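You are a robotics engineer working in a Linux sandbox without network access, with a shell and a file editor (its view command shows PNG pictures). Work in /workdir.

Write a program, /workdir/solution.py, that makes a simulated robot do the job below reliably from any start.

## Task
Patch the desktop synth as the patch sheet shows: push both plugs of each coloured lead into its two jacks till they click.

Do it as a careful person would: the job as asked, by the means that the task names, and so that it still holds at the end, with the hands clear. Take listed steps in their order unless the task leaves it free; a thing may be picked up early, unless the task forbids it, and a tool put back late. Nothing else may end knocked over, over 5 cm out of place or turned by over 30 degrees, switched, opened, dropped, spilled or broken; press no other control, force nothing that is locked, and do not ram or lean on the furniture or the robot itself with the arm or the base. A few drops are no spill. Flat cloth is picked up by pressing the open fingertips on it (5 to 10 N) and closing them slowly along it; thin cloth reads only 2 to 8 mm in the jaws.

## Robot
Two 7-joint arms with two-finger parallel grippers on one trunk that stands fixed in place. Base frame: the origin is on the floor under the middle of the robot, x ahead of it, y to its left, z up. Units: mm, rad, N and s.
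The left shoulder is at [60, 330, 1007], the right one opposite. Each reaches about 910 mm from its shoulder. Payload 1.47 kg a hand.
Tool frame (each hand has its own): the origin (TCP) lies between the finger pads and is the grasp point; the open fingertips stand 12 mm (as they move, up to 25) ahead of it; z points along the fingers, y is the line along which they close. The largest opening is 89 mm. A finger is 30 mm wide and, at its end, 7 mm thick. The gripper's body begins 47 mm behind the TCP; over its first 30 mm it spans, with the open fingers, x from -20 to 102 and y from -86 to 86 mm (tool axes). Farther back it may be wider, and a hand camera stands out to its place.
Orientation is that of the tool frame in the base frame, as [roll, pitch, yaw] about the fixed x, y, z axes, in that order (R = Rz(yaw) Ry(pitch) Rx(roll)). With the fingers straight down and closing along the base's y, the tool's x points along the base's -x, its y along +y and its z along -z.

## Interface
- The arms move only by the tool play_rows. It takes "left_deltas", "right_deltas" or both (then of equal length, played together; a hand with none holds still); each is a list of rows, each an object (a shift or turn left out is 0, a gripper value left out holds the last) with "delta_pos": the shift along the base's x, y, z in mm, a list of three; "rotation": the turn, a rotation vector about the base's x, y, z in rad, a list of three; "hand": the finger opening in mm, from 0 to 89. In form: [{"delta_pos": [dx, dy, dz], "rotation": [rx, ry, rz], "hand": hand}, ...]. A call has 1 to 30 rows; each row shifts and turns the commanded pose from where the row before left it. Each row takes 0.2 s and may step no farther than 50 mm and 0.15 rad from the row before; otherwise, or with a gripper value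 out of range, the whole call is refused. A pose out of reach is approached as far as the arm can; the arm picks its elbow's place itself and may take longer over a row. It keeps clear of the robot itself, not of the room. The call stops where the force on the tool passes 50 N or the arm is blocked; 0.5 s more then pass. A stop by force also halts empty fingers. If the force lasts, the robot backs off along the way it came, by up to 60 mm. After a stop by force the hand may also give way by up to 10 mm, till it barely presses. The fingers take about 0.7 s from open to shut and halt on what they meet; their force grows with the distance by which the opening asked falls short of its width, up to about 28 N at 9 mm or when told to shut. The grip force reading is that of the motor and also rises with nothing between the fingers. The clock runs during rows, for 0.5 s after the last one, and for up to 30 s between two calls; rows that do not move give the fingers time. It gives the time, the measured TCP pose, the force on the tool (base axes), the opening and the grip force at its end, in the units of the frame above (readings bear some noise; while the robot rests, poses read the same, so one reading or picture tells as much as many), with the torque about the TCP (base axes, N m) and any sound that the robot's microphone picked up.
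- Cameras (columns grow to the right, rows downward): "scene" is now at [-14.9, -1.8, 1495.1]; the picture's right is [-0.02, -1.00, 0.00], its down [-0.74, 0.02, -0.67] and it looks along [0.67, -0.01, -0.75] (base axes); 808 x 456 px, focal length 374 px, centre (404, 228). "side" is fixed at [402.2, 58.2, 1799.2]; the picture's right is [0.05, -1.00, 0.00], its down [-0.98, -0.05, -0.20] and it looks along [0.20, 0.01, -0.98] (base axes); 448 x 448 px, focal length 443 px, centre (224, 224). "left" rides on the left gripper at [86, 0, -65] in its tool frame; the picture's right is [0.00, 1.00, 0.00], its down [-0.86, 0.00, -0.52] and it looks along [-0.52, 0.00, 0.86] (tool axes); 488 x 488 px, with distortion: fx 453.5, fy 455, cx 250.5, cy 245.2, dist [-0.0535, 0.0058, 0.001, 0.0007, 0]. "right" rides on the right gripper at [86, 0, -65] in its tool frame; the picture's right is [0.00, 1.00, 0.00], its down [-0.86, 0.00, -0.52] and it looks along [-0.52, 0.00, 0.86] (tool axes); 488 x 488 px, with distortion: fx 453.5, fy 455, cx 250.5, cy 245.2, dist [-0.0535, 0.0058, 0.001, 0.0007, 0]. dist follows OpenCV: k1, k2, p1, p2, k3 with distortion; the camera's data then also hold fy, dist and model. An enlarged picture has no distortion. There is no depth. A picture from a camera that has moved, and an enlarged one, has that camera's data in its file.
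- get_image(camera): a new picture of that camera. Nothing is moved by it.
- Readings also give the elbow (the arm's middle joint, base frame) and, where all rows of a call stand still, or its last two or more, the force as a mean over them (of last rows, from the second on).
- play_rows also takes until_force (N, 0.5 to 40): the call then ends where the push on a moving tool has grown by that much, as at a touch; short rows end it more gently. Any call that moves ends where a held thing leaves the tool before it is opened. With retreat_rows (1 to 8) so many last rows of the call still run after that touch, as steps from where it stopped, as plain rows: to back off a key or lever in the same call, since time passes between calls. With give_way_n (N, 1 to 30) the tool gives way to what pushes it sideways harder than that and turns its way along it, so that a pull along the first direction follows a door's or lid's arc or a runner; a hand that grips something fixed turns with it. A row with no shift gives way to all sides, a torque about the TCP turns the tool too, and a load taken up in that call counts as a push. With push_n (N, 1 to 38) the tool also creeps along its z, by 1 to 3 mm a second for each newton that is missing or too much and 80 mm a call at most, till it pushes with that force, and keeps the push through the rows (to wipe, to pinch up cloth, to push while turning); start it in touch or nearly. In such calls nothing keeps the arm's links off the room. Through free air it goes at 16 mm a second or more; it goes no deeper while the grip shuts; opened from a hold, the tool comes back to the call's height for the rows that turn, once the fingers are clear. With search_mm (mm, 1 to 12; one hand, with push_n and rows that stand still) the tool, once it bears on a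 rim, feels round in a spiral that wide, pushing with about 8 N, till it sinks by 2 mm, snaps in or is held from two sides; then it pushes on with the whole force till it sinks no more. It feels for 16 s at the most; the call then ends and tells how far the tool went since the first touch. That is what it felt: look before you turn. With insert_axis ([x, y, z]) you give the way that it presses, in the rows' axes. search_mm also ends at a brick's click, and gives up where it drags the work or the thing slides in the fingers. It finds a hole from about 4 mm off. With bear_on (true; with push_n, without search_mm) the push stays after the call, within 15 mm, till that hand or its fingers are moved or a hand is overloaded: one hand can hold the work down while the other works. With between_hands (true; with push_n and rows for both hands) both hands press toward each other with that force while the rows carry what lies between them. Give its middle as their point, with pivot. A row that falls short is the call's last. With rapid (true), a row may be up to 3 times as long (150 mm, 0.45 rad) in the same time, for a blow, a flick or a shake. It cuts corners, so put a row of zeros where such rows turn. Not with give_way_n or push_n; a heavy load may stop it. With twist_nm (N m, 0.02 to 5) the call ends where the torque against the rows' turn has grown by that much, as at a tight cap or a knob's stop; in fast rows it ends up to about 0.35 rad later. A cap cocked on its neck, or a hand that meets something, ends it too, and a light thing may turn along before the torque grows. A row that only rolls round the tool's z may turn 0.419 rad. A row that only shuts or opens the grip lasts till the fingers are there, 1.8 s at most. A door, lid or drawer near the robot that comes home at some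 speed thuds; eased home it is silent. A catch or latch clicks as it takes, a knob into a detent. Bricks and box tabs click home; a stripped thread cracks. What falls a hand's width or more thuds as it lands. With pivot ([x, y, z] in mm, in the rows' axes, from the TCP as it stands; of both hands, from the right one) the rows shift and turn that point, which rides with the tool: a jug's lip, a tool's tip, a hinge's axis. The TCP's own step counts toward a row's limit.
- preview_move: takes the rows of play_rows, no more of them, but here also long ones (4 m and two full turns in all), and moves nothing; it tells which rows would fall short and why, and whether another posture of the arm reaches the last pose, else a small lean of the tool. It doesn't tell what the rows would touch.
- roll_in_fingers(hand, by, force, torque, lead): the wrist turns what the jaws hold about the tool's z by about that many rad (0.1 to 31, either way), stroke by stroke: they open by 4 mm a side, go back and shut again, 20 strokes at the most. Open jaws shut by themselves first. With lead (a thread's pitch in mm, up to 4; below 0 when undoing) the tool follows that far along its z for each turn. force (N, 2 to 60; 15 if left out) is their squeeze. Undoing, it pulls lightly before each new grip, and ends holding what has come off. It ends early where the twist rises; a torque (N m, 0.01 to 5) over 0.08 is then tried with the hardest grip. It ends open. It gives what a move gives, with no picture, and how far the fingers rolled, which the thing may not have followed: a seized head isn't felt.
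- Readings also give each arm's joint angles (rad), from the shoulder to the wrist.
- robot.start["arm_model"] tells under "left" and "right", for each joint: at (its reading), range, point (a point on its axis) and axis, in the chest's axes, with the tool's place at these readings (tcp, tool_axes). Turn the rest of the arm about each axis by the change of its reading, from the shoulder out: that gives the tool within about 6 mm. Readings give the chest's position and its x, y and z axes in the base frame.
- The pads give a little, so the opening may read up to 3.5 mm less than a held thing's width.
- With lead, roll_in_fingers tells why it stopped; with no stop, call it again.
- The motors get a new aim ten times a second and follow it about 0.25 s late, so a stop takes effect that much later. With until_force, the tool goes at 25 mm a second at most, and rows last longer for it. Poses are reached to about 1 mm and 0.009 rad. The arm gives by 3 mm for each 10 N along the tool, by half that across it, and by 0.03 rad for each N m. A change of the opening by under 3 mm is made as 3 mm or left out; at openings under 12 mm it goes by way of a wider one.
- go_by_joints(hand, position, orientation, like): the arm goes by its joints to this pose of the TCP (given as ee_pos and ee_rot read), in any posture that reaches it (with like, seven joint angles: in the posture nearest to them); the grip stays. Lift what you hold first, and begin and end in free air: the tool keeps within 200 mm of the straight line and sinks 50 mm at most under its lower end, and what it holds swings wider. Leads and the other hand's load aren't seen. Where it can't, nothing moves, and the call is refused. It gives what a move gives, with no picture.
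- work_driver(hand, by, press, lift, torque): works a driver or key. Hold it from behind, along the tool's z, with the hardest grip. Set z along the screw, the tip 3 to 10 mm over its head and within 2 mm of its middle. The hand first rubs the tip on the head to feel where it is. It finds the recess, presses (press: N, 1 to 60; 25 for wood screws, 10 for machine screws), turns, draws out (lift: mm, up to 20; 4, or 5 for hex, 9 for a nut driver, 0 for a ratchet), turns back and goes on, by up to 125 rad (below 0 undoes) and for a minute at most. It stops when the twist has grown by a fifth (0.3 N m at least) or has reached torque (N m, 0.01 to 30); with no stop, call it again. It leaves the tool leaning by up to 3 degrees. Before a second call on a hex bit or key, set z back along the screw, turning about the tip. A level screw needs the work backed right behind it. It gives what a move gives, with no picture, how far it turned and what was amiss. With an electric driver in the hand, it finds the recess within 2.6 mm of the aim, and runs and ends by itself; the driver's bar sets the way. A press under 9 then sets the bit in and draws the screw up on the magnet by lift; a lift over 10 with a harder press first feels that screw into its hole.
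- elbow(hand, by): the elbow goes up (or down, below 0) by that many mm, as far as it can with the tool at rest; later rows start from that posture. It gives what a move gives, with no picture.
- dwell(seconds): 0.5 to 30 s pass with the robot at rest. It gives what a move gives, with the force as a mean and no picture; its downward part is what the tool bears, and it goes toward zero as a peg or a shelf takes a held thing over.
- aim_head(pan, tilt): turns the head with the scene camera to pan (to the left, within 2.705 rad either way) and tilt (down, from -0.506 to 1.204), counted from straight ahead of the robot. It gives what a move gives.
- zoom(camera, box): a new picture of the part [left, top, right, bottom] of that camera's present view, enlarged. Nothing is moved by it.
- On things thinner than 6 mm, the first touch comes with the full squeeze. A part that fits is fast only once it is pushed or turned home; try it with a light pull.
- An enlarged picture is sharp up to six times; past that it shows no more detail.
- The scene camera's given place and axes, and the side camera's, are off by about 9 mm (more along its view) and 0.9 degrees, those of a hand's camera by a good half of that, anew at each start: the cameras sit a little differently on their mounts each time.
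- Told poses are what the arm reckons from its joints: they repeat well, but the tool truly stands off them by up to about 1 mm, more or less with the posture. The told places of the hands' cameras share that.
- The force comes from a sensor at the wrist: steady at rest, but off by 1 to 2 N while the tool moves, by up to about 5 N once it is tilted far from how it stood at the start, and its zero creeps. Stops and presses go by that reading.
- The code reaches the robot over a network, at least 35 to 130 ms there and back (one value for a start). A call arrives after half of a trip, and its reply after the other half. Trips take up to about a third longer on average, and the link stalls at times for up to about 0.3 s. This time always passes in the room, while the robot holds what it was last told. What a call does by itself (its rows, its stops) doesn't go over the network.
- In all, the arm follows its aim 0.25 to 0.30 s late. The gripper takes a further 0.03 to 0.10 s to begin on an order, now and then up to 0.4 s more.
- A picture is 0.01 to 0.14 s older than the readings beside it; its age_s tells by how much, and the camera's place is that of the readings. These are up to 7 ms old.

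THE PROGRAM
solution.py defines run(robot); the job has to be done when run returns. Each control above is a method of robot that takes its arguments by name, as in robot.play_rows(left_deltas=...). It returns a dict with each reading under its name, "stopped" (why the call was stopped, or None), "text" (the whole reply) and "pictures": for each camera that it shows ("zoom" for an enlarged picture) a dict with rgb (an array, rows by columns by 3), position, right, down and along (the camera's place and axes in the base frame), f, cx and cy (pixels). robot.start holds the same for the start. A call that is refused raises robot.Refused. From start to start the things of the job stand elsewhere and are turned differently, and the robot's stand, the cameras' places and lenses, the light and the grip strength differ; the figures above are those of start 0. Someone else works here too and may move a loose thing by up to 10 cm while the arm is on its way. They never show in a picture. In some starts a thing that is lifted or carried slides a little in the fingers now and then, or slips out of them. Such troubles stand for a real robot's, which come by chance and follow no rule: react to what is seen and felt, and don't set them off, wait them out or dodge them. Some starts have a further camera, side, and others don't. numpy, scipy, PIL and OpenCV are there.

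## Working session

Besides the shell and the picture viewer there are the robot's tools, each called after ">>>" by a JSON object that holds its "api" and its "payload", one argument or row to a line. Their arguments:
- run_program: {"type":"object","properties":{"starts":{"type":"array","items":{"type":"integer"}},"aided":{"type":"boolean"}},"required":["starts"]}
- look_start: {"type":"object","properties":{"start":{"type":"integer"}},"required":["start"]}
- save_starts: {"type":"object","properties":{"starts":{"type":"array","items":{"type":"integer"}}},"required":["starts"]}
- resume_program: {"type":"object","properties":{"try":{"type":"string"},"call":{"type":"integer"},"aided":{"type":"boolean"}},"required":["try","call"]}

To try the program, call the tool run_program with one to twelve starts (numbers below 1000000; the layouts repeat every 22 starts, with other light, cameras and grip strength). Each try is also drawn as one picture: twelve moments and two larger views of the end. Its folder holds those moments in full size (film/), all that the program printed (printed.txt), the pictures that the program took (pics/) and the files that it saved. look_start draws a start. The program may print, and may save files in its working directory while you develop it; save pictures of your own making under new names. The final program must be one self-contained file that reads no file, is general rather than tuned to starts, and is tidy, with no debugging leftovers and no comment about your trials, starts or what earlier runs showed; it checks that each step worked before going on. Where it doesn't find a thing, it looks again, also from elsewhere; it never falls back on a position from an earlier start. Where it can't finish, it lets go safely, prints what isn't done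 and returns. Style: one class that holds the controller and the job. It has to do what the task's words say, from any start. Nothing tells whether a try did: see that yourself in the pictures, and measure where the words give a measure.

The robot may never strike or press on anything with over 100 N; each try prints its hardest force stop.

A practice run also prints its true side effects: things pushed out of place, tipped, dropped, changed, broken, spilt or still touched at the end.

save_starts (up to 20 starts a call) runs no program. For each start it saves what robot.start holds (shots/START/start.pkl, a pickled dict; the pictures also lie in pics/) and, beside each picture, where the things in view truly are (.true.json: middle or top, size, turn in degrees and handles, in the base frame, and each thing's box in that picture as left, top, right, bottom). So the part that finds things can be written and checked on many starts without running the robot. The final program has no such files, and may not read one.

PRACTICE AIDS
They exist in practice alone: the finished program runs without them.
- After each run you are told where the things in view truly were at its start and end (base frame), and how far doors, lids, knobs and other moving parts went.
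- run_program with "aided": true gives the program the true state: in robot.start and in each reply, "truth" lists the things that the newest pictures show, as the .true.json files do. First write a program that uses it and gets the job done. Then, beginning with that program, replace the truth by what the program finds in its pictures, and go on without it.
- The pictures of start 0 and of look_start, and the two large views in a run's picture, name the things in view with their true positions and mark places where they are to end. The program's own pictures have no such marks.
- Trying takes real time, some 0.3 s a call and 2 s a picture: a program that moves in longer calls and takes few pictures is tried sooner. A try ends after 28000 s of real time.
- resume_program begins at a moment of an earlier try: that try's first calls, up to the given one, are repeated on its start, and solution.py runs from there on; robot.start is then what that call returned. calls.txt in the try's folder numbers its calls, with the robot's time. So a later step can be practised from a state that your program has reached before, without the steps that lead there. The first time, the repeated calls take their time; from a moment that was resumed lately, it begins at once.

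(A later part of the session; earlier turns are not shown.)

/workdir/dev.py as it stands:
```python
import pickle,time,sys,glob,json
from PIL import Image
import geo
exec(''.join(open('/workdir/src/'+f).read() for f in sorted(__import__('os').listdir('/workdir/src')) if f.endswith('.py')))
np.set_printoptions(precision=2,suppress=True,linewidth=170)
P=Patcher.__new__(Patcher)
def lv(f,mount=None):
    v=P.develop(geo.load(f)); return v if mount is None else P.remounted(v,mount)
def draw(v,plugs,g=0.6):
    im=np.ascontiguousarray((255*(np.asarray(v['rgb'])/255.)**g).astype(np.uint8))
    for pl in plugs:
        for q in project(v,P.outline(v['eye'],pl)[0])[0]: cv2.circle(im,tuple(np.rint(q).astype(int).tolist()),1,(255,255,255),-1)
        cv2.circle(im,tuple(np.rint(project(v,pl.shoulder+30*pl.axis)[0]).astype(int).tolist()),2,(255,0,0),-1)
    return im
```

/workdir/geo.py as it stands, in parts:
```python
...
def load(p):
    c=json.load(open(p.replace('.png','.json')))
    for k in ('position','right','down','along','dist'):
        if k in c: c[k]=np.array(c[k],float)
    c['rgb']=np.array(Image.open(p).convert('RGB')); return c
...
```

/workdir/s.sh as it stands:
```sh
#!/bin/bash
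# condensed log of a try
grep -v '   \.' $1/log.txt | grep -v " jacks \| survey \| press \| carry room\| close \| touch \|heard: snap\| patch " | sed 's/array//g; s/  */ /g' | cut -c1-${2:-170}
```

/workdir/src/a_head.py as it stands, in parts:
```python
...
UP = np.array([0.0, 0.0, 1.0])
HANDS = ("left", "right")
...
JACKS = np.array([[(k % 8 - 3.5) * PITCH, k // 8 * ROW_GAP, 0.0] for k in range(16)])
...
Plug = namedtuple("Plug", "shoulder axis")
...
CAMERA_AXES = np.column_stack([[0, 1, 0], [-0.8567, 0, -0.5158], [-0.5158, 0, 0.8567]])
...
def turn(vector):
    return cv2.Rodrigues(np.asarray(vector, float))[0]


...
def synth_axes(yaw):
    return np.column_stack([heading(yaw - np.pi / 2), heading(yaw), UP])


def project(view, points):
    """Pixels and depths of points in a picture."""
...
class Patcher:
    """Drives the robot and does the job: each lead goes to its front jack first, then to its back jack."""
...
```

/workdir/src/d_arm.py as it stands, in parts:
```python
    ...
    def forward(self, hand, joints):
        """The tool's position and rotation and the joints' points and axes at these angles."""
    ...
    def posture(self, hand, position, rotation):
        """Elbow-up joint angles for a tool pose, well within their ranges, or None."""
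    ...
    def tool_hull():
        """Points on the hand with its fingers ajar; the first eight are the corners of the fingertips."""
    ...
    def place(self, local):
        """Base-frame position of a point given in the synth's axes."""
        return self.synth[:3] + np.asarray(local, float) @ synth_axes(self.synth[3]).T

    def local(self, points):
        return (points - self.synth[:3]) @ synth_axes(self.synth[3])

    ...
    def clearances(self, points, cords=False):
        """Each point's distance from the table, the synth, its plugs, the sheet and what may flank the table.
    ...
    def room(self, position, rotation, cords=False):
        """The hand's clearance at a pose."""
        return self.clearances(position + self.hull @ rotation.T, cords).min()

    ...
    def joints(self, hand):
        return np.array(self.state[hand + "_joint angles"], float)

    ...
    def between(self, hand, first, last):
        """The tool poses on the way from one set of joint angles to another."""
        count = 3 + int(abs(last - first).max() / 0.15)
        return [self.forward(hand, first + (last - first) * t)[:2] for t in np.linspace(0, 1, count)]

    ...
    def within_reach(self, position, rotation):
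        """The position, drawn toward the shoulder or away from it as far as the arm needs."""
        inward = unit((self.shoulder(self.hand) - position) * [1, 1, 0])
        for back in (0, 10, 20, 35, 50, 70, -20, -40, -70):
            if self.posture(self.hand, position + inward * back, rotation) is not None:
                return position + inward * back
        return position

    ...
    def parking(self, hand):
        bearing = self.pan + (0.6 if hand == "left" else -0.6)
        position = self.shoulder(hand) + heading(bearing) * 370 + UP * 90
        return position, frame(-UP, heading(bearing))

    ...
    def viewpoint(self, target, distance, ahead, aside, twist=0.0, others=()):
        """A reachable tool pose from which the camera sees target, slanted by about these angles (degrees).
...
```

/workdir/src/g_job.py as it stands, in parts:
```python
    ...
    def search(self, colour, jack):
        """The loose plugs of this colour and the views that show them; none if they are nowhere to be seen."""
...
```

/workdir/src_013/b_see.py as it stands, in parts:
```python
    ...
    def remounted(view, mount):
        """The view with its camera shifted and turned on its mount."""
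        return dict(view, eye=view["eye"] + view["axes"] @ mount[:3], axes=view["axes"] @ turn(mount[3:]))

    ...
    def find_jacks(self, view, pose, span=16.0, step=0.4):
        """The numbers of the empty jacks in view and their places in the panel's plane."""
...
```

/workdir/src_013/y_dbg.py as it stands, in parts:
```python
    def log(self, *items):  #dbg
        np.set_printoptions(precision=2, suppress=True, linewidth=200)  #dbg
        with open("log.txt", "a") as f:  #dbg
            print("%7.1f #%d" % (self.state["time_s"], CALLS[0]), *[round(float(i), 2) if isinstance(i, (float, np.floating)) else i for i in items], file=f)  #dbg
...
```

```bash
cd /workdir; python3 - <<'EOF'
import json,glob
for s in (2,3,4,5,7,8,9,14):
    for h in ('left','right'):
        fs=sorted(glob.glob(f'runs/021_start{s}/pics/*_{h}.json'),key=lambda f:int(f.split('/')[-1].split('_')[0]))
        js=[json.load(open(f)) for f in fs]
        ages=[j.get('age_s') for j in js if j.get('age_s') is not None]
        j=js[3]
        print(s,h,len(fs),min(ages,default=None),max(ages,default=None),j.get('f'),j.get('fy'),j.get('cx'),j.get('cy'),j.get('dist'),j.get('model'))
print(js[3])
EOF
sed -n 20,45p runs/021_start4/log.txt | sed 's/  */ /g' | cut -c1-150; sed -n 24,40p runs/021_start4/calls.txt | cut -c1-200
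```

```text
2 left 57 0.012 0.044 453.5 455.0 250.5 245.2 [-0.0535, 0.0058, 0.001, 0.0007, 0] radial
2 right 65 0.015 0.047 453.5 455.0 250.5 245.2 [-0.0535, 0.0058, 0.001, 0.0007, 0] radial
3 left 68 0.013 0.046 453.5 455.0 250.5 245.2 [-0.0535, 0.0058, 0.001, 0.0007, 0] radial
3 right 63 0.013 0.045 453.5 455.0 250.5 245.2 [-0.0535, 0.0058, 0.001, 0.0007, 0] radial
4 left 118 0.013 0.046 453.5 455.0 250.5 245.2 [-0.0535, 0.0058, 0.001, 0.0007, 0] radial
4 right 131 0.014 0.046 453.5 455.0 250.5 245.2 [-0.0535, 0.0058, 0.001, 0.0007, 0] radial
5 left 59 0.076 0.107 453.5 455.0 250.5 245.2 [-0.0535, 0.0058, 0.001, 0.0007, 0] radial
5 right 59 0.075 0.107 453.5 455.0 250.5 245.2 [-0.0535, 0.0058, 0.001, 0.0007, 0] radial
7 left 25 0.016 0.046 453.5 455.0 250.5 245.2 [-0.0535, 0.0058, 0.001, 0.0007, 0] radial
7 right 109 0.018 0.05 453.5 455.0 250.5 245.2 [-0.0535, 0.0058, 0.001, 0.0007, 0] radial
8 left 50 0.021 0.054 453.5 455.0 250.5 245.2 [-0.0535, 0.0058, 0.001, 0.0007, 0] radial
8 right 94 0.016 0.048 453.5 455.0 250.5 245.2 [-0.0535, 0.0058, 0.001, 0.0007, 0] radial
9 left 149 0.013 0.046 453.5 455.0 250.5 245.2 [-0.0535, 0.0058, 0.001, 0.0007, 0] radial
9 right 15 0.018 0.041 453.5 455.0 250.5 245.2 [-0.0535, 0.0058, 0.001, 0.0007, 0] radial
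14 left 57 0.019 0.051 453.5 455.0 250.5 245.2 [-0.0535, 0.0058, 0.001, 0.0007, 0] radial
14 right 65 0.013 0.044 453.5 455.0 250.5 245.2 [-0.0535, 0.0058, 0.001, 0.0007, 0] radial
{'position': [702.2, 4.5, 1006.0], 'right': [0.8962, -0.3718, -0.2421], 'down': [-0.4286, -0.8666, -0.2558], 'along': [-0.1147, 0.3329, -0.9359], 'f': 453.5, 'cx': 250.5, 'cy': 245.2, 'fy': 455.0, 'dist': [-0.0535, 0.0058, 0.001, 0.0007, 0], 'model': 'radial', 'age_s': 0.044}
 30.5 #24 survey red [(1.0, array([228., -41., -51.])), (0.93, array([271., -48., -51.])), (0.45, array([284., 36., -51.]))]
 30.5 #24 survey orange [(0.88, array([-348., -92., -51.])), (0.83, array([-307., -79., -51.])), (0.7, array([ 415., -106., -51.])), (0.67, array([406
 30.5 #24 survey yellow [(0.99, array([ 183., -151., -51.])), (0.98, array([ 207., -115., -51.])), (0.47, array([ 305., -229., -51.]))]
 30.5 #24 survey green [(0.95, array([-134., -163., -51.])), (0.94, array([-124., -117., -51.])), (0.5, array([-246., -91., -51.])), (0.43, array([-26
 30.5 #24 survey blue [(0.82, array([-268., 6., -51.])), (0.82, array([-229., 23., -51.])), (0.65, array([ 390., -246., -51.])), (0.64, array([ 419., 
 30.5 #24 survey purple [(1.0, array([ 17., -120., -51.])), (0.98, array([ 8., -163., -51.])), (0.47, array([ 145., -192., -51.]))]
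 30.5 #24 survey pink [(0.9, array([312., -36., -51.])), (0.72, array([355., -38., -51.])), (0.58, array([316., 92., -51.])), (0.53, array([365., 80.,
 30.5 #24 ranks {'red': 39, 'orange': 24, 'yellow': -68, 'green': -97, 'blue': 98, 'purple': -137, 'pink': 188}
 30.5 #24 ==== purple 7
 34.3 #25 . r 0 joints off [ 0.19 -0.74 -0.37] F [0.6, -1.0, 0.8] q [ 0.46 -0.15 0.05 2.44 0.02 -0.13 -0.02] []
 34.3 #26 jacks 12 [670.57 22.81 791.19 -0.03] [-0. 0. -0. -0. 0. -0.] 0.04
 36.2 #27 . r 0 joints off [ 0.08 0.35 -0.13] F [0.3, -0.6, 0.5] q [ 0.51 0.26 0.01 2.27 0.03 -0.28 -0.03] []
 36.2 #28 jacks 11 [672.3 21.41 791.22 -0.03] [ 0.01 -0.29 0.11 0. 0.01 0. ] 0.05
 38.8 #29 . r 0 joints off [-0. -0.22 -0.15] F [0.8, -0.9, 0.1] q [ 0.15 0.72 0.26 1.45 0.87 0.76 -1.34] []
 38.8 #30 jacks 7 [672.46 25.74 789.54 -0.03] [-3.65 -2.27 2.11 -0. 0.01 -0. ] 0.1
 41.5 #31 . r 0 joints off [ 0.08 0.26 -0.01] F [0.5, -0.8, 0.8] q [ 0.57 0.55 0.01 2.15 0.01 -0.64 -0.01] []
 42.8 #32 . r 3 {} off [-0.02 -0.54 -0.31] F [0.8, -0.9, 0.9] q [ 0.57 0.66 0.01 2.12 0.01 -0.73 -0.01] []
 42.8 #33 jacks 10 [672.6 26.21 791.4 -0.03] [-3.86 -2.85 1.06 0. 0.01 0. ] 0.1
 44.9 #34 . r 0 joints off [ 0.28 0.78 -0.07] F [0.3, -1.0, 0.6] q [ 0.43 0.55 0.01 2.36 0.01 -0.85 -0.01] []
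 44.9 #35 jacks 13 [672.77 26.6 792.33 -0.03] [-4.7 -3.09 0.34 0. 0.01 -0.01] 0.18
 48.5 #36 . r 0 joints off [-0.26 -0.17 -0.77] F [-0.2, -0.2, 0.3] q [ 0.93 0.5 -0.27 1.78 -1.02 0.72 1.52] []
 48.5 #37 jacks 10 [673.71 27.51 792.91 -0.03] [-4.69 -4.51 0.14 0. 0.01 -0.01] 0.2
 51.3 #38 . r 0 joints off [-0.43 -0.23 -0.65] F [0.3, -0.9, 0.6] q [ 0.53 -0.04 -0.02 2.26 -0.02 0.03 0.02] []
 51.3 #39 follow 0.88 0.88 [0, 1, 2, 3, 4, 5, 6, 7, 15] [ 0.21 0.31 0. -0.02]
 54.8 #40 . r 0 joints off [ 0.01 0.31 -0.16] F [0.5, -0.7, 0.3] q [ 0.03 0.14 0.56 2.36 2.02 0.19 -1.97] []
 59.9 #42 . r 0 joints off [-0.25 -0.04 -0.83] F [0.0, -0.7, 0.5] q [ 0.96 0.14 -0.33 2.35 -1.51 0.18 1.42] []
24 30.8 s zoom
25 34.3 s go_by_joints
26 34.4 s get_image
27 36.2 s go_by_joints
28 36.3 s get_image
29 38.8 s go_by_joints
30 38.9 s get_image
31 41.5 s go_by_joints
32 42.8 s play_rows
33 42.9 s get_image
34 44.9 s go_by_joints
35 45.0 s get_image
36 48.5 s go_by_joints
37 48.6 s get_image
38 51.3 s go_by_joints
39 51.4 s get_image
40 54.8 s go_by_joints
```

```bash
cd /workdir; cat > cal.py <<'EOF'
exec(open('/workdir/dev.py').read())
import re,os
np.set_printoptions(precision=2,suppress=True,linewidth=190)
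def marks(d):
    f=open(d+'/marks.pkl','rb'); out=[]
    while True:
        try: out.append(pickle.load(f))
        except EOFError: return out
def shots(d):
    """(call, kind, hand, q, file) of hand pictures"""
    calls=[l.split() for l in open(d+'/calls.txt') if l[0].isdigit()]
    pics=sorted(glob.glob(d+'/pics/*.png'),key=lambda f:int(os.path.basename(f).split('_')[0]))
    pics=[f for f in pics if not os.path.basename(f).startswith('000')]
    nums=[int(c[0]) for c in calls if c[3] in('get_image','zoom')]
    assert len(nums)==len(pics),(len(nums),len(pics))
    q={}; qs={}; kinds={}
    for l in open(d+'/log.txt'):
        m=re.search(r'#(\d+) +(?:\.|NOTE) ([lr]) .* q \[(.*?)\]',l)
        if m: qs[int(m[1])]=(m[2],np.array([float(x) for x in m[3].split()])); continue
        m=re.search(r'#(\d+) (\w+)',l)
        if m: kinds.setdefault(int(m[1]),m[2])
    out=[]
    for n,f in zip(nums,pics):
        h=f.split('_')[-1][:-4]
        if h in HANDS:
            k=max(k for k in qs if k<n and qs[k][0]==h[0])
            out.append((n,kinds.get(n),h,qs[k][1],f))
    return out
if __name__=='__main__':
  data={}
  for s in (2,3,4,5,7,8,9,14):
    d=f'runs/021_start{s}'; mk=marks(d); m=mk[-1][2]
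    p=Patcher.__new__(Patcher); p.__dict__.update(m); p.state={'chest position':[0,0,1007.1]}
    sh=shots(d)
    for h in HANDS:
        first=next(x[2] for x in mk if h in x[2]['synth_by_hand'])
        pose=first['synth_by_hand'][h]; mount=m['mounts'][h]
        ss=[]
        for n,kind,hh,q,f in sh:
            if hh==h and kind=='jacks':
                v=lv(f); vm=P.remounted(v,mount); nums,places=p.find_jacks(vm,pose)
                _,_,pts,ax=p.forward(h,q)
                ss.append(({k:v[k] for k in('eye','axes','f','fy','cx','cy','dist')},nums,project(vm,places)[0],pts,ax,q))
        data[s,h]=(ss,pose,mount)
  pickle.dump(data,open('cal.pkl','wb'))
EOF
python3 cal.py; cat > t.py <<'EOF'
exec(open('/workdir/dev.py').read())
np.set_printoptions(precision=2,suppress=True,linewidth=190)
data=pickle.load(open('cal.pkl','rb'))
def bent(v,pts,ax,d):
    return dict(v,eye=v['eye']+d@np.cross(ax,v['eye']-pts),axes=turn(d@ax)@v['axes'])
for (s,h),(ss,pose,mount) in data.items():
    line=f'{s:2d} {h[0]}'
    for sj,sf in ((1e-7,1e-7),(1e-7,0.01),(0.003,1e-7),(0.003,0.01)):
        def mis(x):
            J=x[:3]+JACKS@synth_axes(x[3]).T
            e=[]
            for v,n,px,pts,ax,q in ss:
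                w=P.remounted(bent(v,pts,ax,x[10:17]*sj),x[4:10]); w['f']=w['f']*(1+x[17]*sf); w['fy']=w['fy']*(1+x[17]*sf)
                e.append((project(w,J[n])[0]-px)/0.1)
            return np.concatenate([np.concatenate(e).ravel(),x[4:7]/6,x[7:10]/0.012,x[10:]])
        r=least_squares(mis,np.r_[pose,mount,np.zeros(8)],x_scale=[1,1,1,.003,1,1,1,.003,.003,.003]+[1]*8,loss='soft_l1')
        line+=f' | {np.median(abs(r.fun[:-14]))*.1:.3f} z{r.x[2]:.1f} mz{r.x[6]:5.1f}'+(f' f{r.x[17]*sf*100:5.2f}%' if sf>1e-3 else '')
    print(line,r.x[10:17]*3)
EOF
python3 t.py
```

```text
 2 l | 0.076 z789.4 mz  1.0 | 0.066 z789.4 mz  1.3 f-0.13% | 0.060 z788.0 mz  1.2 | 0.066 z787.8 mz  1.9 f-0.26% [ 0.22  0.74  1.    1.77 -0.76 -0.18 43.97]
 2 r | 0.084 z787.5 mz -2.1 | 0.086 z787.5 mz -2.0 f-0.03% | 0.053 z787.1 mz -2.0 | 0.053 z787.1 mz -2.3 f 0.14% [-0.06  2.81  1.2  -3.6  -0.05  1.    5.71]
 3 l | 0.134 z789.2 mz  2.3 | 0.130 z789.2 mz  2.8 f-0.16% | 0.073 z786.4 mz  2.9 | 0.071 z786.0 mz  3.7 f-0.35% [ -0.07   2.28   2.28   1.76  -0.43  -0.17 -29.82]
 3 r | 0.108 z788.6 mz  3.3 | 0.109 z788.6 mz  3.0 f 0.12% | 0.083 z788.5 mz  3.5 | 0.085 z788.6 mz  3.4 f 0.06% [-0.45  1.12  1.07 -1.71  0.67  0.1  62.01]
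 4 l | 0.067 z789.5 mz -2.8 | 0.066 z789.5 mz -2.7 f-0.02% | 0.055 z788.4 mz -2.5 | 0.055 z788.4 mz -2.5 f 0.02% [-0.15  0.77  0.18 -0.08 -0.09  0.37 -8.26]
 4 r | 0.226 z793.0 mz  0.1 | 0.190 z792.9 mz  1.2 f-0.42% | 0.086 z789.6 mz  0.7 | 0.075 z789.6 mz  0.6 f 0.06% [ 0.48  5.07  1.52 -4.74 -1.46  3.08 -2.72]
 5 l | 0.118 z789.7 mz  2.3 | 0.118 z789.7 mz  2.1 f 0.06% | 0.054 z788.4 mz  2.7 | 0.051 z788.6 mz  2.1 f 0.26% [ -0.06   2.54   0.71  -2.64  -0.63   0.51 -15.9 ]
 5 r | 0.169 z789.2 mz -1.1 | 0.138 z789.1 mz  0.3 f-0.63% | 0.139 z791.3 mz -1.5 | 0.120 z790.7 mz -0.3 f-0.46% [ -0.05  -0.06   1.46  -2.49   0.06   0.83 -22.28]
 7 l | 0.076 z789.4 mz  6.8 | 0.077 z789.4 mz  6.7 f 0.05% | 0.051 z789.6 mz  7.0 | 0.058 z790.3 mz  6.3 f 0.22% [ 0.    0.09  0.52 -1.61 -0.27  0.19 13.65]
 7 r | 0.133 z788.5 mz  3.1 | 0.135 z788.5 mz  2.7 f 0.19% | 0.059 z787.5 mz  3.0 | 0.057 z787.5 mz  2.8 f 0.08% [ 0.13  4.62  0.91 -1.78  1.01 -1.94  1.53]
 8 l | 0.281 z791.1 mz -2.1 | 0.280 z791.1 mz -2.3 f 0.06% | 0.086 z786.9 mz -1.7 | 0.085 z787.3 mz -2.0 f 0.08% [ -0.16   3.21   3.29   1.16   3.89   0.59 -76.36]
 8 r | 0.084 z788.0 mz-14.1 | 0.080 z788.0 mz-14.5 f 0.15% | 0.060 z787.9 mz-14.2 | 0.055 z788.0 mz-14.5 f 0.10% [-0.03  0.49 -0.19  0.54 -0.72 -0.85  1.28]
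 9 l | 0.074 z788.8 mz -2.7 | 0.070 z788.8 mz -2.8 f 0.06% | 0.036 z788.3 mz -2.9 | 0.037 z788.3 mz -2.7 f-0.06% [ 0.07  0.01  2.94  1.56  0.09 -0.54 -4.67]
 9 r | 0.140 z787.1 mz -7.5 | 0.113 z787.0 mz -6.4 f-0.41% | 0.065 z786.3 mz -7.8 | 0.061 z786.2 mz -7.5 f-0.14% [ 0.08 -0.29 -0.63  4.07 -1.47 -3.16  2.14]
14 l | 0.070 z789.3 mz -9.8 | 0.070 z789.3 mz -9.8 f-0.00% | 0.063 z788.9 mz -9.7 | 0.065 z788.9 mz -9.8 f 0.06% [-0.    0.28 -0.74 -0.76 -0.35  0.71 -2.67]
14 r | 0.237 z791.1 mz  0.7 | 0.254 z791.1 mz  1.0 f-0.12% | 0.057 z787.5 mz  1.4 | 0.063 z788.0 mz  1.0 f 0.17% [ 0.2   5.33  0.34 -2.65 -1.77  0.07 21.83]
```

```bash
cd /workdir; grep -B4 -A4 "via parking" runs/021_start3/log.txt | sed 's/  */ /g' | cut -c1-150 | head -24; echo; grep -B4 -A4 "via parking" runs/021_start8/log.txt | sed 's/  */ /g' | cut -c1-170 | head -10; echo;  grep -B12 -A12 "937.9 #563" runs/021_start5/log.txt | sed 's/  */ /g' | cut -c1-170 | head -40
```

```text
 514.1 #315 . l 2 {} off [-0.17 0.17 -0.68] F [-0.1, -0.9, -0.9] q [ 0.27 0.12 0.05 2.1 0.74 0.37 -0.64] []
 515.2 #316 . l 2 {} off [ 0.03 0.47 -0.28] F [-0.2, -1.0, -0.8] q [ 0.27 0.06 0.03 2.05 0.62 0.47 -0.52] []
 516.4 #317 . l 2 {} off [-0.17 0.17 -0.38] F [-0.1, -1.0, -0.8] q [ 0.26 0.02 0.02 1.98 0.52 0.57 -0.41] []
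 517.6 #318 . l 2 {} off [-0.17 0.47 -0.28] F [-0.1, -1.1, -1.0] q [ 0.26 -0. 0.01 1.88 0.46 0.68 -0.34] []
 517.6 #318 via parking -8.67
 520.3 #319 . l 0 joints off [ 1.1 -1.14 0.4 ] F [0.0, -0.1, -0.2] q [-0.56 -0.36 -0.02 2.03 -0. 1.47 0.01] []
 520.3 #319 SETBACK red 8 there is no free way for the arm
 520.3 #321 ==== red 8
 524.5 #322 . l 0 joints off [-0.39 0.29 0.18] F [-0.1, -0.6, -0.4] q [ 0.39 -0.12 0.07 2.35 0.02 0.02 -0.01] []
--
 1654.3 #1077 follow 0.79 0.79 [4, 11] [0.9 0.34 0. 0. ]
 1656.9 #1078 . l 0 joints off [-0.32 -0.42 0.24] F [-0.4, -0.3, -0.4] q [ 0.37 0.55 -0.02 2.57 0. -1.25 0.01] []
 1659.0 #1080 . l 0 joints off [-0.05 -0.44 0.6 ] F [-0.3, 0.5, -0.1] q [ 1.38 0.64 -0.64 2.42 0.78 -0.81 -0.17] []
 1660.4 #1082 . l 2 {} off [-0.25 0.26 -0.7 ] F [-0.2, 0.5, -0.3] q [ 1.46 0.51 -0.71 2.42 0.85 -0.75 -0.34] []
 1660.4 #1082 via parking 8.17
 1664.3 #1083 . l 0 joints off [-0.5 0.26 0.8 ] F [-0.1, -0.3, -0.4] q [-0.55 -0.22 -0.03 1.51 -0. 1.85 0. ] []
 1664.3 #1083 ==== inspection 0
 1667.5 #1084 . l 0 joints off [-0.23 -0.44 -0.32] F [-0.2, -0.7, -0.7] q [ 0.44 -0.11 0.02 2.35 0.02 0.02 -0.02] []
 1667.5 #1085 follow 0.8 0.8 [4, 11] [-0.27 0.03 0. 0.01]
 1670.0 #1086 . l 0 joints off [ 0.18 -0.82 0.14] F [-0.4, 0.0, -0.6] q [ 0.35 0.55 0.01 2.56 0.01 -1.25 -0.01] []
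 1672.2 #1088 . l 0 joints off [-0.05 -0.34 -0. ] F [-0.3, 0.4, -0.2] q [ 1.38 0.65 -0.64 2.41 0.79 -0.81 -0.18] []
 1673.5 #1090 . l 2 {} off [-0.15 -0.14 -0.7 ] F [-0.3, 0.6, -0.4] q [ 1.46 0.52 -0.71 2.41 0.87 -0.74 -0.34] []
 1673.5 #1090 via parking 7.42
 1677.5 #1091 . l 0 joints off [-0.2 -0.24 -0.3 ] F [0.0, -0.4, 0.0] q [-0.55 -0.23 -0.02 1.52 -0. 1.84 0.01] []

 132.7 #83 . r 2 {} off [ 0.57 -0.4 0.02] F [-0.9, 0.7, 0.2] q [ 1.69 1.62 -1.19 2.77 0.33 -1.14 1.41] []
 133.7 #84 . r 2 {} off [-0.03 -0.1 -0.28] F [-0.8, 0.6, 0.2] q [ 1.69 1.51 -1.36 2.82 0.15 -1.15 1.37] []
 134.8 #85 . r 2 {} off [ 0.36 0.09 -0.18] F [-1.0, 0.8, 0.0] q [ 1.67 1.41 -1.53 2.77 -0.04 -1.12 1.33] []
 135.9 #86 . r 2 {} off [ 0.26 -0.71 0.12] F [-0.8, 1.0, 0.1] q [ 1.71 1.31 -1.71 2.76 -0.21 -1.08 1.29] []
 135.9 #86 via parking -8.55
 135.9 #86 SETBACK purple 13 there is no free way for the arm
 135.9 #88 ==== purple 13
 137.7 #89 . r 2 {} off [0.26 0.29 0.12] F [-0.8, 0.7, 0.4] q [ 1.77 1.2 -1.87 2.73 -0.38 -1. 1.25] []
 140.8 #90 . r 0 joints off [-0.47 -0.2 0.03] F [-0.9, 0.7, 0.4] q [ 0.41 -0.25 -0.04 2.48 -0.04 0.01 0.02] []
--

 926.7 #555 . l 1 {} off [ 1.3 -0.57 7. ] F [0.2, -0.8, 10.1] q [-0.53 1.56 1.09 2.18 -0.1 -1.52 -1.18] []
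 926.7 #555 press 6.13 [ 0.4 -0.4 9.9] 14.1 8
 927.6 #556 . l 1 {} off [ 1.28 -0.15 6.9 ] F [-0.1, -1.1, 10.3] q [-0.54 1.56 1.09 2.18 -0.1 -1.51 -1.18] []
 927.6 #556 press 2.84 [ 0.1 -0.7 10.1] 14.1 8
 928.5 #557 NOTE l 1 {} off [1.05 0.06 7.4 ] F [-0.5, 0.2, 11.4] q [-0.53 1.57 1.09 2.17 -0.1 -1.51 -1.17] ['heard: snap']
 928.5 #557 press 0.34 [-0.3 0.6 11.2] 14.1 9
 929.3 #558 . l 1 {} off [ 0.94 -0.22 9.7 ] F [-1.0, -0.6, 14.9] q [-0.53 1.57 1.08 2.17 -0.11 -1.52 -1.17] []
 929.3 #558 press 0.24 [-0.8 -0.2 14.7] 14.1 9
 930.4 #559 . l 2 {} off [-0.2 0. 0. ] F [0.6, -2.4, -0.2] q [-0.53 1.56 1.07 2.17 -0.11 -1.52 -1.17] []
 935.2 #561 . l 15 {'until_force': 4} off [-0.51 1.18 0.9 ] F [0.0, 0.1, 0.4] q [-0.73 1.85 1.26 2.45 -0.23 -1.65 -1.59] []
 935.2 #561 ==== orange 9
 936.9 #562 . l 2 {} off [0.59 0.88 0.6 ] F [-0.1, 0.3, 0.3] q [-0.76 2.06 1.5 2.5 -0.18 -1.65 -1.91] []
 937.9 #563 NOTE l 2 {} off [ 0.49 0.98 -38.6 ] F [-0.1, 0.2, 0.8] q [-0.75 2.05 1.51 2.51 -0.17 -1.66 -1.91] ['left hand out of reach, approached as far as the arm can: 
 938.8 #564 NOTE l 2 {} off [ 1.5 2.4 -35.2] F [-0.3, 0.2, 0.7] q [-0.76 2.05 1.54 2.52 -0.15 -1.65 -1.94] ['left hand out of reach, approached as far as the arm can: row
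 939.9 #565 NOTE l 2 {} off [ 0.7 1. -38. ] F [-0.1, -0.4, 0.4] q [-0.75 2.04 1.57 2.52 -0.13 -1.66 -1.94] ['left hand out of reach, approached as far as the arm can: row
 944.7 #566 . l 0 joints off [ 0.15 -0.18 -0.65] F [0.1, 0.3, 0.5] q [ 0.44 -0.27 0.01 2.12 0.01 0.4 -0.01] []
 947.4 #567 . l 6 {} off [ 0.05 0.12 -0.15] F [-0.2, 0.1, 0.4] q [ 0.46 -0.16 0.01 2.4 0.04 0.01 -0.04] []
 947.4 #568 follow 0.82 0.82 [2, 3, 4, 9, 11] [-0.22 -0.13 0. -0.03]
 950.1 #569 . l 0 joints off [ 0.67 -0.08 0.18] F [0.1, 0.2, 0.7] q [ 0.46 0.04 -0.17 2.32 -1.45 0.21 1.34] []
 953.9 #571 . l 0 joints off [ 0.42 -0.25 0.61] F [0.1, 0.7, 0.1] q [ 0.19 0.06 0.03 2.28 1. 0.28 -0.9 ] []
 953.9 #572 found orange [(0.95, array([-91.8, -66.1, -38.5]), array([-0.69, -0.15, -0.71])), (0.65, array([-170. , -1.2, 45.4]), array([-0.09, 0.29, -0.95]))]
 953.9 #572 plan left direct 1.38 [-91.8 -66.08 -38.45] [-0.73 0.1 0.68] [-8.29 -0. 23.66] 50.0 24.0 False
 957.0 #573 . l 0 joints off [0.05 0.11 0.29] F [0.0, 0.5, 0.3] q [0.34 0.21 0.03 2.08 0.19 0.68 0.28] []
 958.5 #574 . l 4 {} off [-0.35 0.31 -0.31] F [-0.2, 0.6, 0.0] q [0.33 0.37 0.05 2.12 0.23 0.48 0.23] []
 958.5 #575 close 0.88 0.74 [-0.07 0.23 -0.05] [-0. 0.01 0. ]
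```

```bash
cd /workdir; ./s.sh runs/021_start4 170 | sed -n '/==== purple 13/,/==== green 5/p' | grep -v follow | head -70 | cut -c1-150
```

```text
 152.7 #97 ==== purple 13
 168.0 #106 found purple []
 171.5 #108 found purple [(0.87, ([ 93.7, -66.6, -31.2]), ([-0.72, -0.05, 0.69])), (0.74, ([ 98.1, -71.1, -16.4]), ([-0.93, -0.17, 0.32]))]
 171.5 #108 plan right shift 5.64 [ 93.74 -66.64 -31.25] [ 0.5 -0.73 0.46] [-21.02 0. 18.09] 105.0 16.0 False
 174.3 #109 via parking -0.61
 184.4 #113 SETBACK purple 13 the plug is no longer where it was
 184.4 #115 ==== purple 13
 198.4 #124 found purple []
 201.5 #126 found purple [(0.97, ([ 93.1, -68.3, -37.2]), ([-0.86, 0.01, -0.5 ]))]
 201.5 #126 plan right direct 1.67 [ 93.11 -68.29 -37.21] [-0.5 0.01 0.86] [-13.81 -0. 25.19] 65.0 24.0 False
 206.5 #129 SETBACK purple 13 the plug is no longer where it was
 206.5 #131 ==== purple 13
 217.2 #139 found purple []
 220.1 #141 found purple [(0.94, ([ 93.2, -67.8, -37. ]), ([-0.86, 0.02, -0.51]))]
 220.1 #141 plan right direct 2.29 [ 93.18 -67.84 -37.04] [-0.49 0.27 0.83] [-11.06 0. 31.08] 65.0 24.0 False
 225.6 #144 SETBACK purple 13 the plug is no longer where it was
 225.6 #146 ==== purple 13
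 235.1 #153 found purple []
 238.2 #155 found purple [(0.92, ([ 92.8, -68.5, -35.9]), ([-0.91, 0.03, -0.42]))]
 238.2 #155 plan right direct 4.95 [ 92.77 -68.48 -35.86] [-0.42 0.02 0.91] [-7.44 0. 34.8 ] 57.0 24.0 False
 248.7 #162 grip 13.9 [-7.17 -0. 35.91] -52.92 10.0
 268.5 #165 hover [12, 15] [ 0.27 -0.94 0. ]
 273.2 #167 gauge -3.9
 299.8 #179 peck 0.0 0.0 29.78 [0. 0. 0.4]
 303.2 #182 peck 1.5 0.0 30.03 [ 0. -0.1 0.5]
 306.5 #185 peck -0.0 -1.5 29.95 [-0.4 -0.2 0.5]
 309.9 #188 peck -2.5 0.5 29.83 [0.2 0.1 0.8]
 313.3 #191 peck -0.5 1.5 29.85 [0.2 0.1 0.4]
 316.7 #194 peck 5.5 0.0 30.11 [-0.4 0.3 0.4]
 320.1 #197 peck -6.5 -0.0 29.83 [-0.6 -0.2 0.7]
 323.5 #200 peck -4.0 -3.0 29.82 [0.1 0.2 0.4]
 327.1 #203 peck 9.5 0.0 29.95 [-0.4 -0.2 1. ]
 330.5 #206 peck 3.0 3.5 29.85 [-0.1 -0.1 0.4]
 333.9 #209 peck 3.5 -3.5 29.85 [-0.3 0.2 0.6]
 337.4 #212 peck -4.5 3.5 29.98 [-0.1 0. 0.5]
 341.3 #215 peck -10.5 -0.0 24.57 [0.4 0. 0.3]
 348.0 #221 peck -10.5 0.5 27.41 [-0.5 -0.6 0. ]
 351.8 #224 peck -10.5 -1.0 24.4 [ 0.5 -0.1 0.5]
 358.5 #230 peck -11.5 -0.5 24.65 [ 2.3 -1.1 0.4]
 364.8 #236 peck -11.0 -1.0 24.58 [ 2.6 -1.8 0.9]
 372.1 #242 peck -10.5 -1.0 27.82 [-0.3 -0.1 0.1]
 376.5 #245 peck -11.5 -0.0 27.9 [-0.2 -0.2 0.8]
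 380.2 #248 peck -10.0 -1.0 27.55 [-0.5 0.4 0.2]
 384.2 #251 peck -11.5 -1.0 24.25 [0.2 0. 0.4]
 390.8 #257 peck -11.5 -0.0 24.47 [-0.2 -1.1 0.6]
 397.5 #263 peck -12.0 -1.0 24.32 [ 3.1 -0.4 0.5]
 403.8 #269 peck -11.5 -0.0 28.38 [ 0. -0.5 0.7]
 407.7 #272 peck -11.5 -2.0 24.65 [0.5 0.4 0.3]
 414.5 #278 peck -11.5 -2.0 24.6 [0.2 0.8 0.6]
 421.2 #284 peck -11.5 -2.0 24.4 [0.8 2.2 0.6]
 428.0 #290 peck -12.0 -1.0 24.58 [0.5 0.4 0.8]
 434.7 #296 peck -11.5 -2.0 24.5 [0.7 0.2 0.2]
 441.7 #302 peck -12.0 -1.5 24.5 [0.2 0.5 0.7]
 445.4 #306 SETBACK purple 13 the pin did not find the hole
 445.4 #308 lay at [147. -72. -34.] [-0.71 0.02 -0.71]
 467.4 #313 ==== green 5
 1588.7 #999 ==== purple 13
 1599.3 #1005 found purple []
 1602.4 #1007 found purple []
 1602.4 #1007 found purple [(0.98, ([146.8, -77.9, -39.9]), ([-0.43, -0.67, -0.61]))]
 1602.4 #1007 plan right direct 0.68 [146.77 -77.94 -39.92] [-0.7 -0.17 0.69] [-15.95 0. 30.09] 50.0 24.0 False
 1613.7 #1014 grip 13.9 [-14.65 -0. 31.39] -44.89 21.0
 1626.3 #1016 hover [] [0. 0. 0.]
 1629.8 #1018 gauge -0.58
 1653.4 #1030 peck 0.0 0.0 30.01 [0.6 0.7 0.4]
 1656.9 #1033 peck 1.5 0.0 28.49 [ 1.4 -0.5 0. ]
 1660.3 #1036 peck 3.0 0.0 28.32 [0.2 0. 0. ]
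 1664.6 #1039 peck 2.5 -1.5 21.11 [-0.1 -0.3 0.1]
 1670.4 #1045 standing grasp 44.89 29.5
 1674.0 #1048 top grip 14.5
```

```bash
cd /workdir; cat > t.py <<'EOF'
exec(open('/workdir/cal.py').read().split("if __name__")[0])
def restore(d,call):
    mk=[m for m in marks(d) if m[0]<=call][-1]
    p=Patcher.__new__(Patcher); p.__dict__.update(mk[2]); p.state={'chest position':[0,0,1007.1]}; p.hull=p.tool_hull()
    p.loose={c:[Plug(*x) for x in v] for c,v in p.loose.items()}
    return p
def setq(p,h,q):
    p.hand=h; p.synth=p.synth_by_hand[h]; p.state[h+'_joint angles']=np.array(q); p.aim={h:p.forward(h,np.array(q))[:2]}
def show(p,pose):
    for lift in (0,40,80,130,190):
        end=p.within_reach(pose[0]+UP*lift,pose[1]); j=p.posture(p.hand,end,pose[1])
        if j is None: print(lift,None); continue
        ps=p.between(p.hand,p.joints(p.hand),j); r=[p.room(*x,cords=True) for x in ps]; k=int(np.argmin(r))
        pts=ps[k][0]+p.hull@ps[k][1].T; c=p.clearances(pts,True)
        print(lift,j,round(min(r)),k,len(r),p.local(pts[c.argmin()]),p.hull[c.argmin()],p.free_width)
if __name__=='__main__':
    p=restore('runs/021_start3',1082); setq(p,'left',[1.46,0.51,-0.71,2.42,0.85,-0.75,-0.34])
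    t=p.place([-84,25,15]); oth=[]
    for a in ((42,0),(35,25),(35,-25)):
        q=p.viewpoint(t,200,*a,others=oth); oth.append({'axes':q[1]@CAMERA_AXES}); print(a,p.local(q[0]),q[1][:,2],p.posture('left',*q))
    show(p,q); setq(p,'left',[-0.55,-0.22,-0.03,1.51,0,1.85,0]); show(p,q)
    print('start8'); p=restore('runs/021_start8',86); setq(p,'right',[1.71,1.31,-1.71,2.76,-0.21,-1.08,1.29]); show(p,p.viewpoint(p.place([0,35,0]),400,20,0)); show(p,p.parking('right'))
EOF
python3 t.py; cp t.py rs.py; grep -B22 "517.6 #318 via" runs/021_start3/log.txt | sed 's/  */ /g; s/array//g' | cut -c1-170 | grep "found\|plan"
```

```text
(42, 0) [-132.66  -95.74   99.57] [ 0.9  -0.33 -0.29] [ 0.35  0.55  0.    2.57 -0.   -1.25 -0.  ]
(35, 25) [ -76.7  -100.03  106.72] [ 0.93 -0.02 -0.36] [ 1.4   0.65 -0.66  2.42  0.78 -0.8  -0.16]
(35, -25) [-202.52  -78.21  144.98] [ 0.72 -0.59 -0.36] [-1.01  0.57  0.88  2.49 -0.9  -0.71  0.23]
0 [-1.01  0.57  0.88  2.49 -0.9  -0.71  0.23] 9 9 19 [-144.75  -40.11   10.07] [ 15. -19.  25.] (np.float64(-402.00000000000006), np.float64(414.8802165129819))
40 None
80 None
130 None
190 None
0 [-1.01  0.57  0.88  2.49 -0.9  -0.71  0.23] -14 14 20 [-420.31    0.63   71.13] [-15. -19.  25.] (np.float64(-402.00000000000006), np.float64(414.8802165129819))
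40 None
80 None
130 None
190 None
start8
0 [ 0.37 -0.24  0.    2.48  0.    0.01 -0.  ] 20 6 14 [184.7  -56.48   5.23] [ 15. -19.  25.] (np.float64(-426.00000000000006), np.float64(390.71050957917834))
40 [ 0.37 -0.3   0.    2.41  0.    0.14 -0.  ] 14 6 14 [179.44 -46.92  11.6 ] [ 15. -19.  25.] (np.float64(-426.00000000000006), np.float64(390.71050957917834))
80 [ 0.37 -0.34  0.    2.33  0.    0.26  0.  ] 17 6 14 [180.66 -36.69  18.65] [ 15. -12.  25.] (np.float64(-426.00000000000006), np.float64(390.71050957917834))
130 [ 0.37 -0.36  0.    2.2   0.    0.41  0.  ] -1 8 14 [139.   -13.9   70.33] [15. 12. 25.] (np.float64(-426.00000000000006), np.float64(390.71050957917834))
190 [ 0.37 -0.35  0.    2.03  0.    0.57  0.  ] -17 6 14 [153.82   2.46  42.9 ] [ 15. -19.  25.] (np.float64(-426.00000000000006), np.float64(390.71050957917834))
0 [-0.7  -0.36  0.    2.03 -0.    1.47  0.  ] -109 9 20 [ 500.09 -114.19  -25.4 ] [15. 12. 25.] (np.float64(-426.00000000000006), np.float64(390.71050957917834))
40 [-0.7  -0.34  0.    1.89 -0.    1.58  0.  ] -102 10 20 [ 493.77 -130.7   -16.94] [-15.  19.  25.] (np.float64(-426.00000000000006), np.float64(390.71050957917834))
80 [-0.7  -0.3   0.    1.74 -0.    1.7   0.  ] -97 9 21 [487.81 -94.82 -13.01] [-15.  19.  25.] (np.float64(-426.00000000000006), np.float64(390.71050957917834))
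130 [-0.7  -0.22  0.    1.51 -0.    1.85  0.  ] -83 9 22 [477.54 -56.16   1.94] [-15.  12.  25.] (np.float64(-426.00000000000006), np.float64(390.71050957917834))
190 [-0.7  -0.08  0.    1.16 -0.    2.06 -0.  ] -65 10 23 [455.4    5.61  20.38] [-15. -19.  25.] (np.float64(-426.00000000000006), np.float64(390.71050957917834))
 510.9 #314 found red [(0.87, ([-132.2, -57.5, -8.6]), ([-0.25, -0.16, 0.96]))]
 510.9 #314 plan left shift 3.62 [-132.17 -57.53 -8.55] [-0.97 -0.03 -0.26] [ 7.78 0. 10.17] 130.0 24.0 False
```

```bash
cd /workdir; cat > t.py <<'EOF'
import re,glob
for s in (2,3,4,5,7,8,14):
    out=[]
    for l in open(f'runs/021_start{s}/log.txt'):
        if '====' in l: jack=l.split()[-1]; pe=0
        m=re.search(r' grip (\S+) \[(.*?)\] (\S+) (\S+)',l)
        if m and 'top' not in l: sl=-float(m[3]); ct=float(m[4])
        m=re.search(r'(?:\.|NOTE) ([lr]) .* q \[(.*?)\]',l)
        if m: h=m[1]; q=[float(x) for x in m[2].split()]
        if ' hover ' in l: out.append([jack,h,sl,ct,q,[],0,None])
        if ' gauge ' in l: out[-1][5].append(float(l.split()[-1]))
        if ' peck ' in l: out[-1][6]+=1; out[-1][7]=l.split()[3:5]
    print(s,' | '.join('%s%s %.0f/%.0f J2=%.1f J6=%.1f g%.1f p%d%s'%(h,j,sl,ct,q[1],q[5],min(g),n,'' if n==1 else '(%s,%s)'%tuple(e)) for j,h,sl,ct,q,g,n,e in out if int(j)<8))
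    print('   ',' | '.join('%s%s %.0f/%.0f g%.1f p%d%s'%(h,j,sl,ct,min(g),n,'' if n==1 else '(%s,%s)'%tuple(e)) for j,h,sl,ct,q,g,n,e in out if int(j)>=8))
EOF
python3 t.py
```

```text
2 r1 72/16 J2=0.8 J6=0.7 g-1.5 p1 | l5 72/16 J2=0.7 J6=0.8 g-2.2 p1 | r7 79/26 J2=0.9 J6=-1.3 g-0.6 p2(-1.5,-0.0) | l3 72/18 J2=0.9 J6=-0.8 g-2.3 p1 | l0 79/20 J2=1.0 J6=-1.4 g-2.2 p1 | r2 79/26 J2=1.2 J6=-0.8 g0.0 p1 | r6 79/26 J2=0.9 J6=-1.2 g-0.9 p1
    l10 58/20 g-2.2 p1 | r12 43/18 g-2.1 p1 | r13 51/18 g2.0 p3(-1.5,0.0) | l14 58/20 g-2.2 p1 | l9 51/18 g-1.8 p1 | l8 57/15 g-1.4 p2(-1.5,-0.0) | r15 62/19 g-0.5 p2(1.5,0.0)
3 r7 72/16 J2=0.8 J6=-1.2 g-1.2 p1 | l5 79/25 J2=0.9 J6=1.1 g-1.5 p2(-1.5,-0.0) | r2 72/16 J2=1.2 J6=-0.6 g-0.3 p1 | l3 79/18 J2=0.9 J6=-1.1 g-1.4 p1 | r1 79/20 J2=1.5 J6=-0.6 g-1.4 p1 | l0 76/26 J2=0.9 J6=-1.3 g-0.7 p2(1.5,0.0) | r6 79/26 J2=0.9 J6=-1.3 g-0.3 p2(-1.5,-0.0)
    r13 65/22 g-0.3 p1 | r12 57/19 g-0.1 p1 | l8 65/17 g-2.4 p3(1.5,0.0) | l14 60/26 g-1.9 p1 | l10 43/16 g0.8 p25(4.0,0.5) | l9 50/14 g-1.1 p2(1.5,0.0) | r15 42/19 g0.3 p1
4 l7 72/16 J2=1.3 J6=-0.5 g-0.5 p1 | l5 79/26 J2=1.3 J6=-0.8 g-1.9 p2(-1.5,-0.0) | l1 79/24 J2=1.0 J6=-1.4 g-0.3 p4(1.5,1.5) | l0 72/17 J2=0.8 J6=-1.2 g-1.5 p1 | l2 79/26 J2=0.9 J6=-1.3 g-0.3 p1 | l3 79/26 J2=0.9 J6=-1.1 g-1.8 p1
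    r13 53/10 g-3.9 p30(-12.0,-1.5) | l12 59/20 g-1.9 p1 | l10 56/25 g-1.5 p1 | l9 41/12 g-1.4 p1 | l8 53/18 g0.2 p2(1.5,0.0) | l14 42/18 g-0.7 p1 | r13 45/21 g-0.6 p4(2.5,-1.5) | r13 41/19 g-1.5 p3(-1.5,-0.0)
5 r7 72/16 J2=0.9 J6=-1.2 g-1.2 p1 | r1 72/14 J2=0.7 J6=0.8 g-1.2 p1 | l5 79/15 J2=1.2 J6=-0.8 g-0.6 p1 | r6 79/26 J2=0.9 J6=-1.3 g-0.2 p7(-0.5,-0.0) | l0 79/26 J2=1.5 J6=-1.5 g-1.3 p1 | l3 79/26 J2=0.9 J6=-1.1 g-1.2 p4(0.5,-1.5) | r2 79/26 J2=1.1 J6=-0.8 g0.2 p1
    r13 65/24 g-0.9 p1 | l10 42/18 g-2.2 p3(2.0,-1.5) | r12 56/20 g-0.7 p2(1.5,0.0) | r15 50/20 g-0.2 p2(-1.5,-0.0) | l9 50/30 g-1.6 p3(1.5,0.0) | l14 57/16 g-0.3 p30(4.0,-1.0) | l14 42/10 g-1.7 p1 | l8 52/18 g-1.5 p3(1.5,-1.5)
7 r7 73/26 J2=1.2 J6=-1.4 g1.6 p4(1.5,1.5) | r5 79/24 J2=0.8 J6=-1.4 g-2.5 p1 | l0 79/26 J2=0.9 J6=-1.2 g0.0 p1 | l3 79/25 J2=1.2 J6=-0.8 g-0.1 p4(-1.5,-1.5) | r2 72/18 J2=0.8 J6=-1.0 g-0.9 p1 | r1 72/16 J2=0.9 J6=-0.8 g1.3 p2(1.5,0.0) | r6 77/26 J2=-1.0 J6=-1.5 g0.3 p4(0.0,1.5)
    r13 57/19 g1.1 p1 | r12 51/23 g0.8 p4(1.0,1.5) | l9 52/18 g-0.6 p1 | r14 49/18 g0.0 p2(1.5,0.0) | r8 59/15 g-0.5 p26(4.0,0.5) | r10 42/12 g-0.8 p1 | r15 64/10 g-1.6 p4(1.5,1.5)
8 r7 79/26 J2=1.3 J6=-1.5 g-2.3 p1 | l5 79/26 J2=1.5 J6=-0.6 g-0.5 p1 | r1 65/12 J2=0.6 J6=0.6 g-1.8 p2(-1.5,-0.0) | l0 79/26 J2=0.9 J6=-1.2 g-3.2 p1 | r2 79/26 J2=0.9 J6=-1.1 g-0.1 p3(-2.5,-1.0) | r3 77/26 J2=0.9 J6=-1.3 g-2.1 p4(-2.5,-0.5) | r6 79/24 J2=1.0 J6=-1.2 g-0.1 p3(-1.5,-0.0)
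    r13 57/25 g0.4 p1 | r12 50/19 g-0.1 p3(-1.5,-0.0) | r10 57/19 g-0.5 p1 | l9 43/24 g-2.1 p4(-2.5,-0.5) | r8 50/14 g-0.7 p1 | r14 57/24 g-0.8 p5(-0.0,-2.0) | r15 58/16 g-0.5 p1
14 r7 79/19 J2=1.1 J6=-1.4 g-3.5 p2(1.5,0.0) | l5 72/15 J2=1.1 J6=-0.7 g-4.0 p1 | r1 79/18 J2=1.4 J6=-0.6 g-3.0 p1 | r2 79/24 J2=1.2 J6=-0.8 g-1.1 p1 | r6 79/26 J2=1.0 J6=-1.4 g-1.4 p2(-1.5,-0.0) | l3 79/26 J2=0.9 J6=-1.2 g-4.1 p4(3.0,1.0) | l0 79/24 J2=1.2 J6=-1.4 g0.1 p1
    r13 56/26 g-0.8 p1 | r12 56/24 g-2.1 p1 | l10 58/14 g-3.3 p4(1.0,1.5) | l8 58/24 g-2.3 p7(1.0,2.0) | r15 41/14 g-3.2 p2(-1.5,-0.0) | r15 41/14 g-3.0 p1 | l14 51/11 g-2.2 p3(1.5,0.0) | l9 42/18 g-1.8 p1
```

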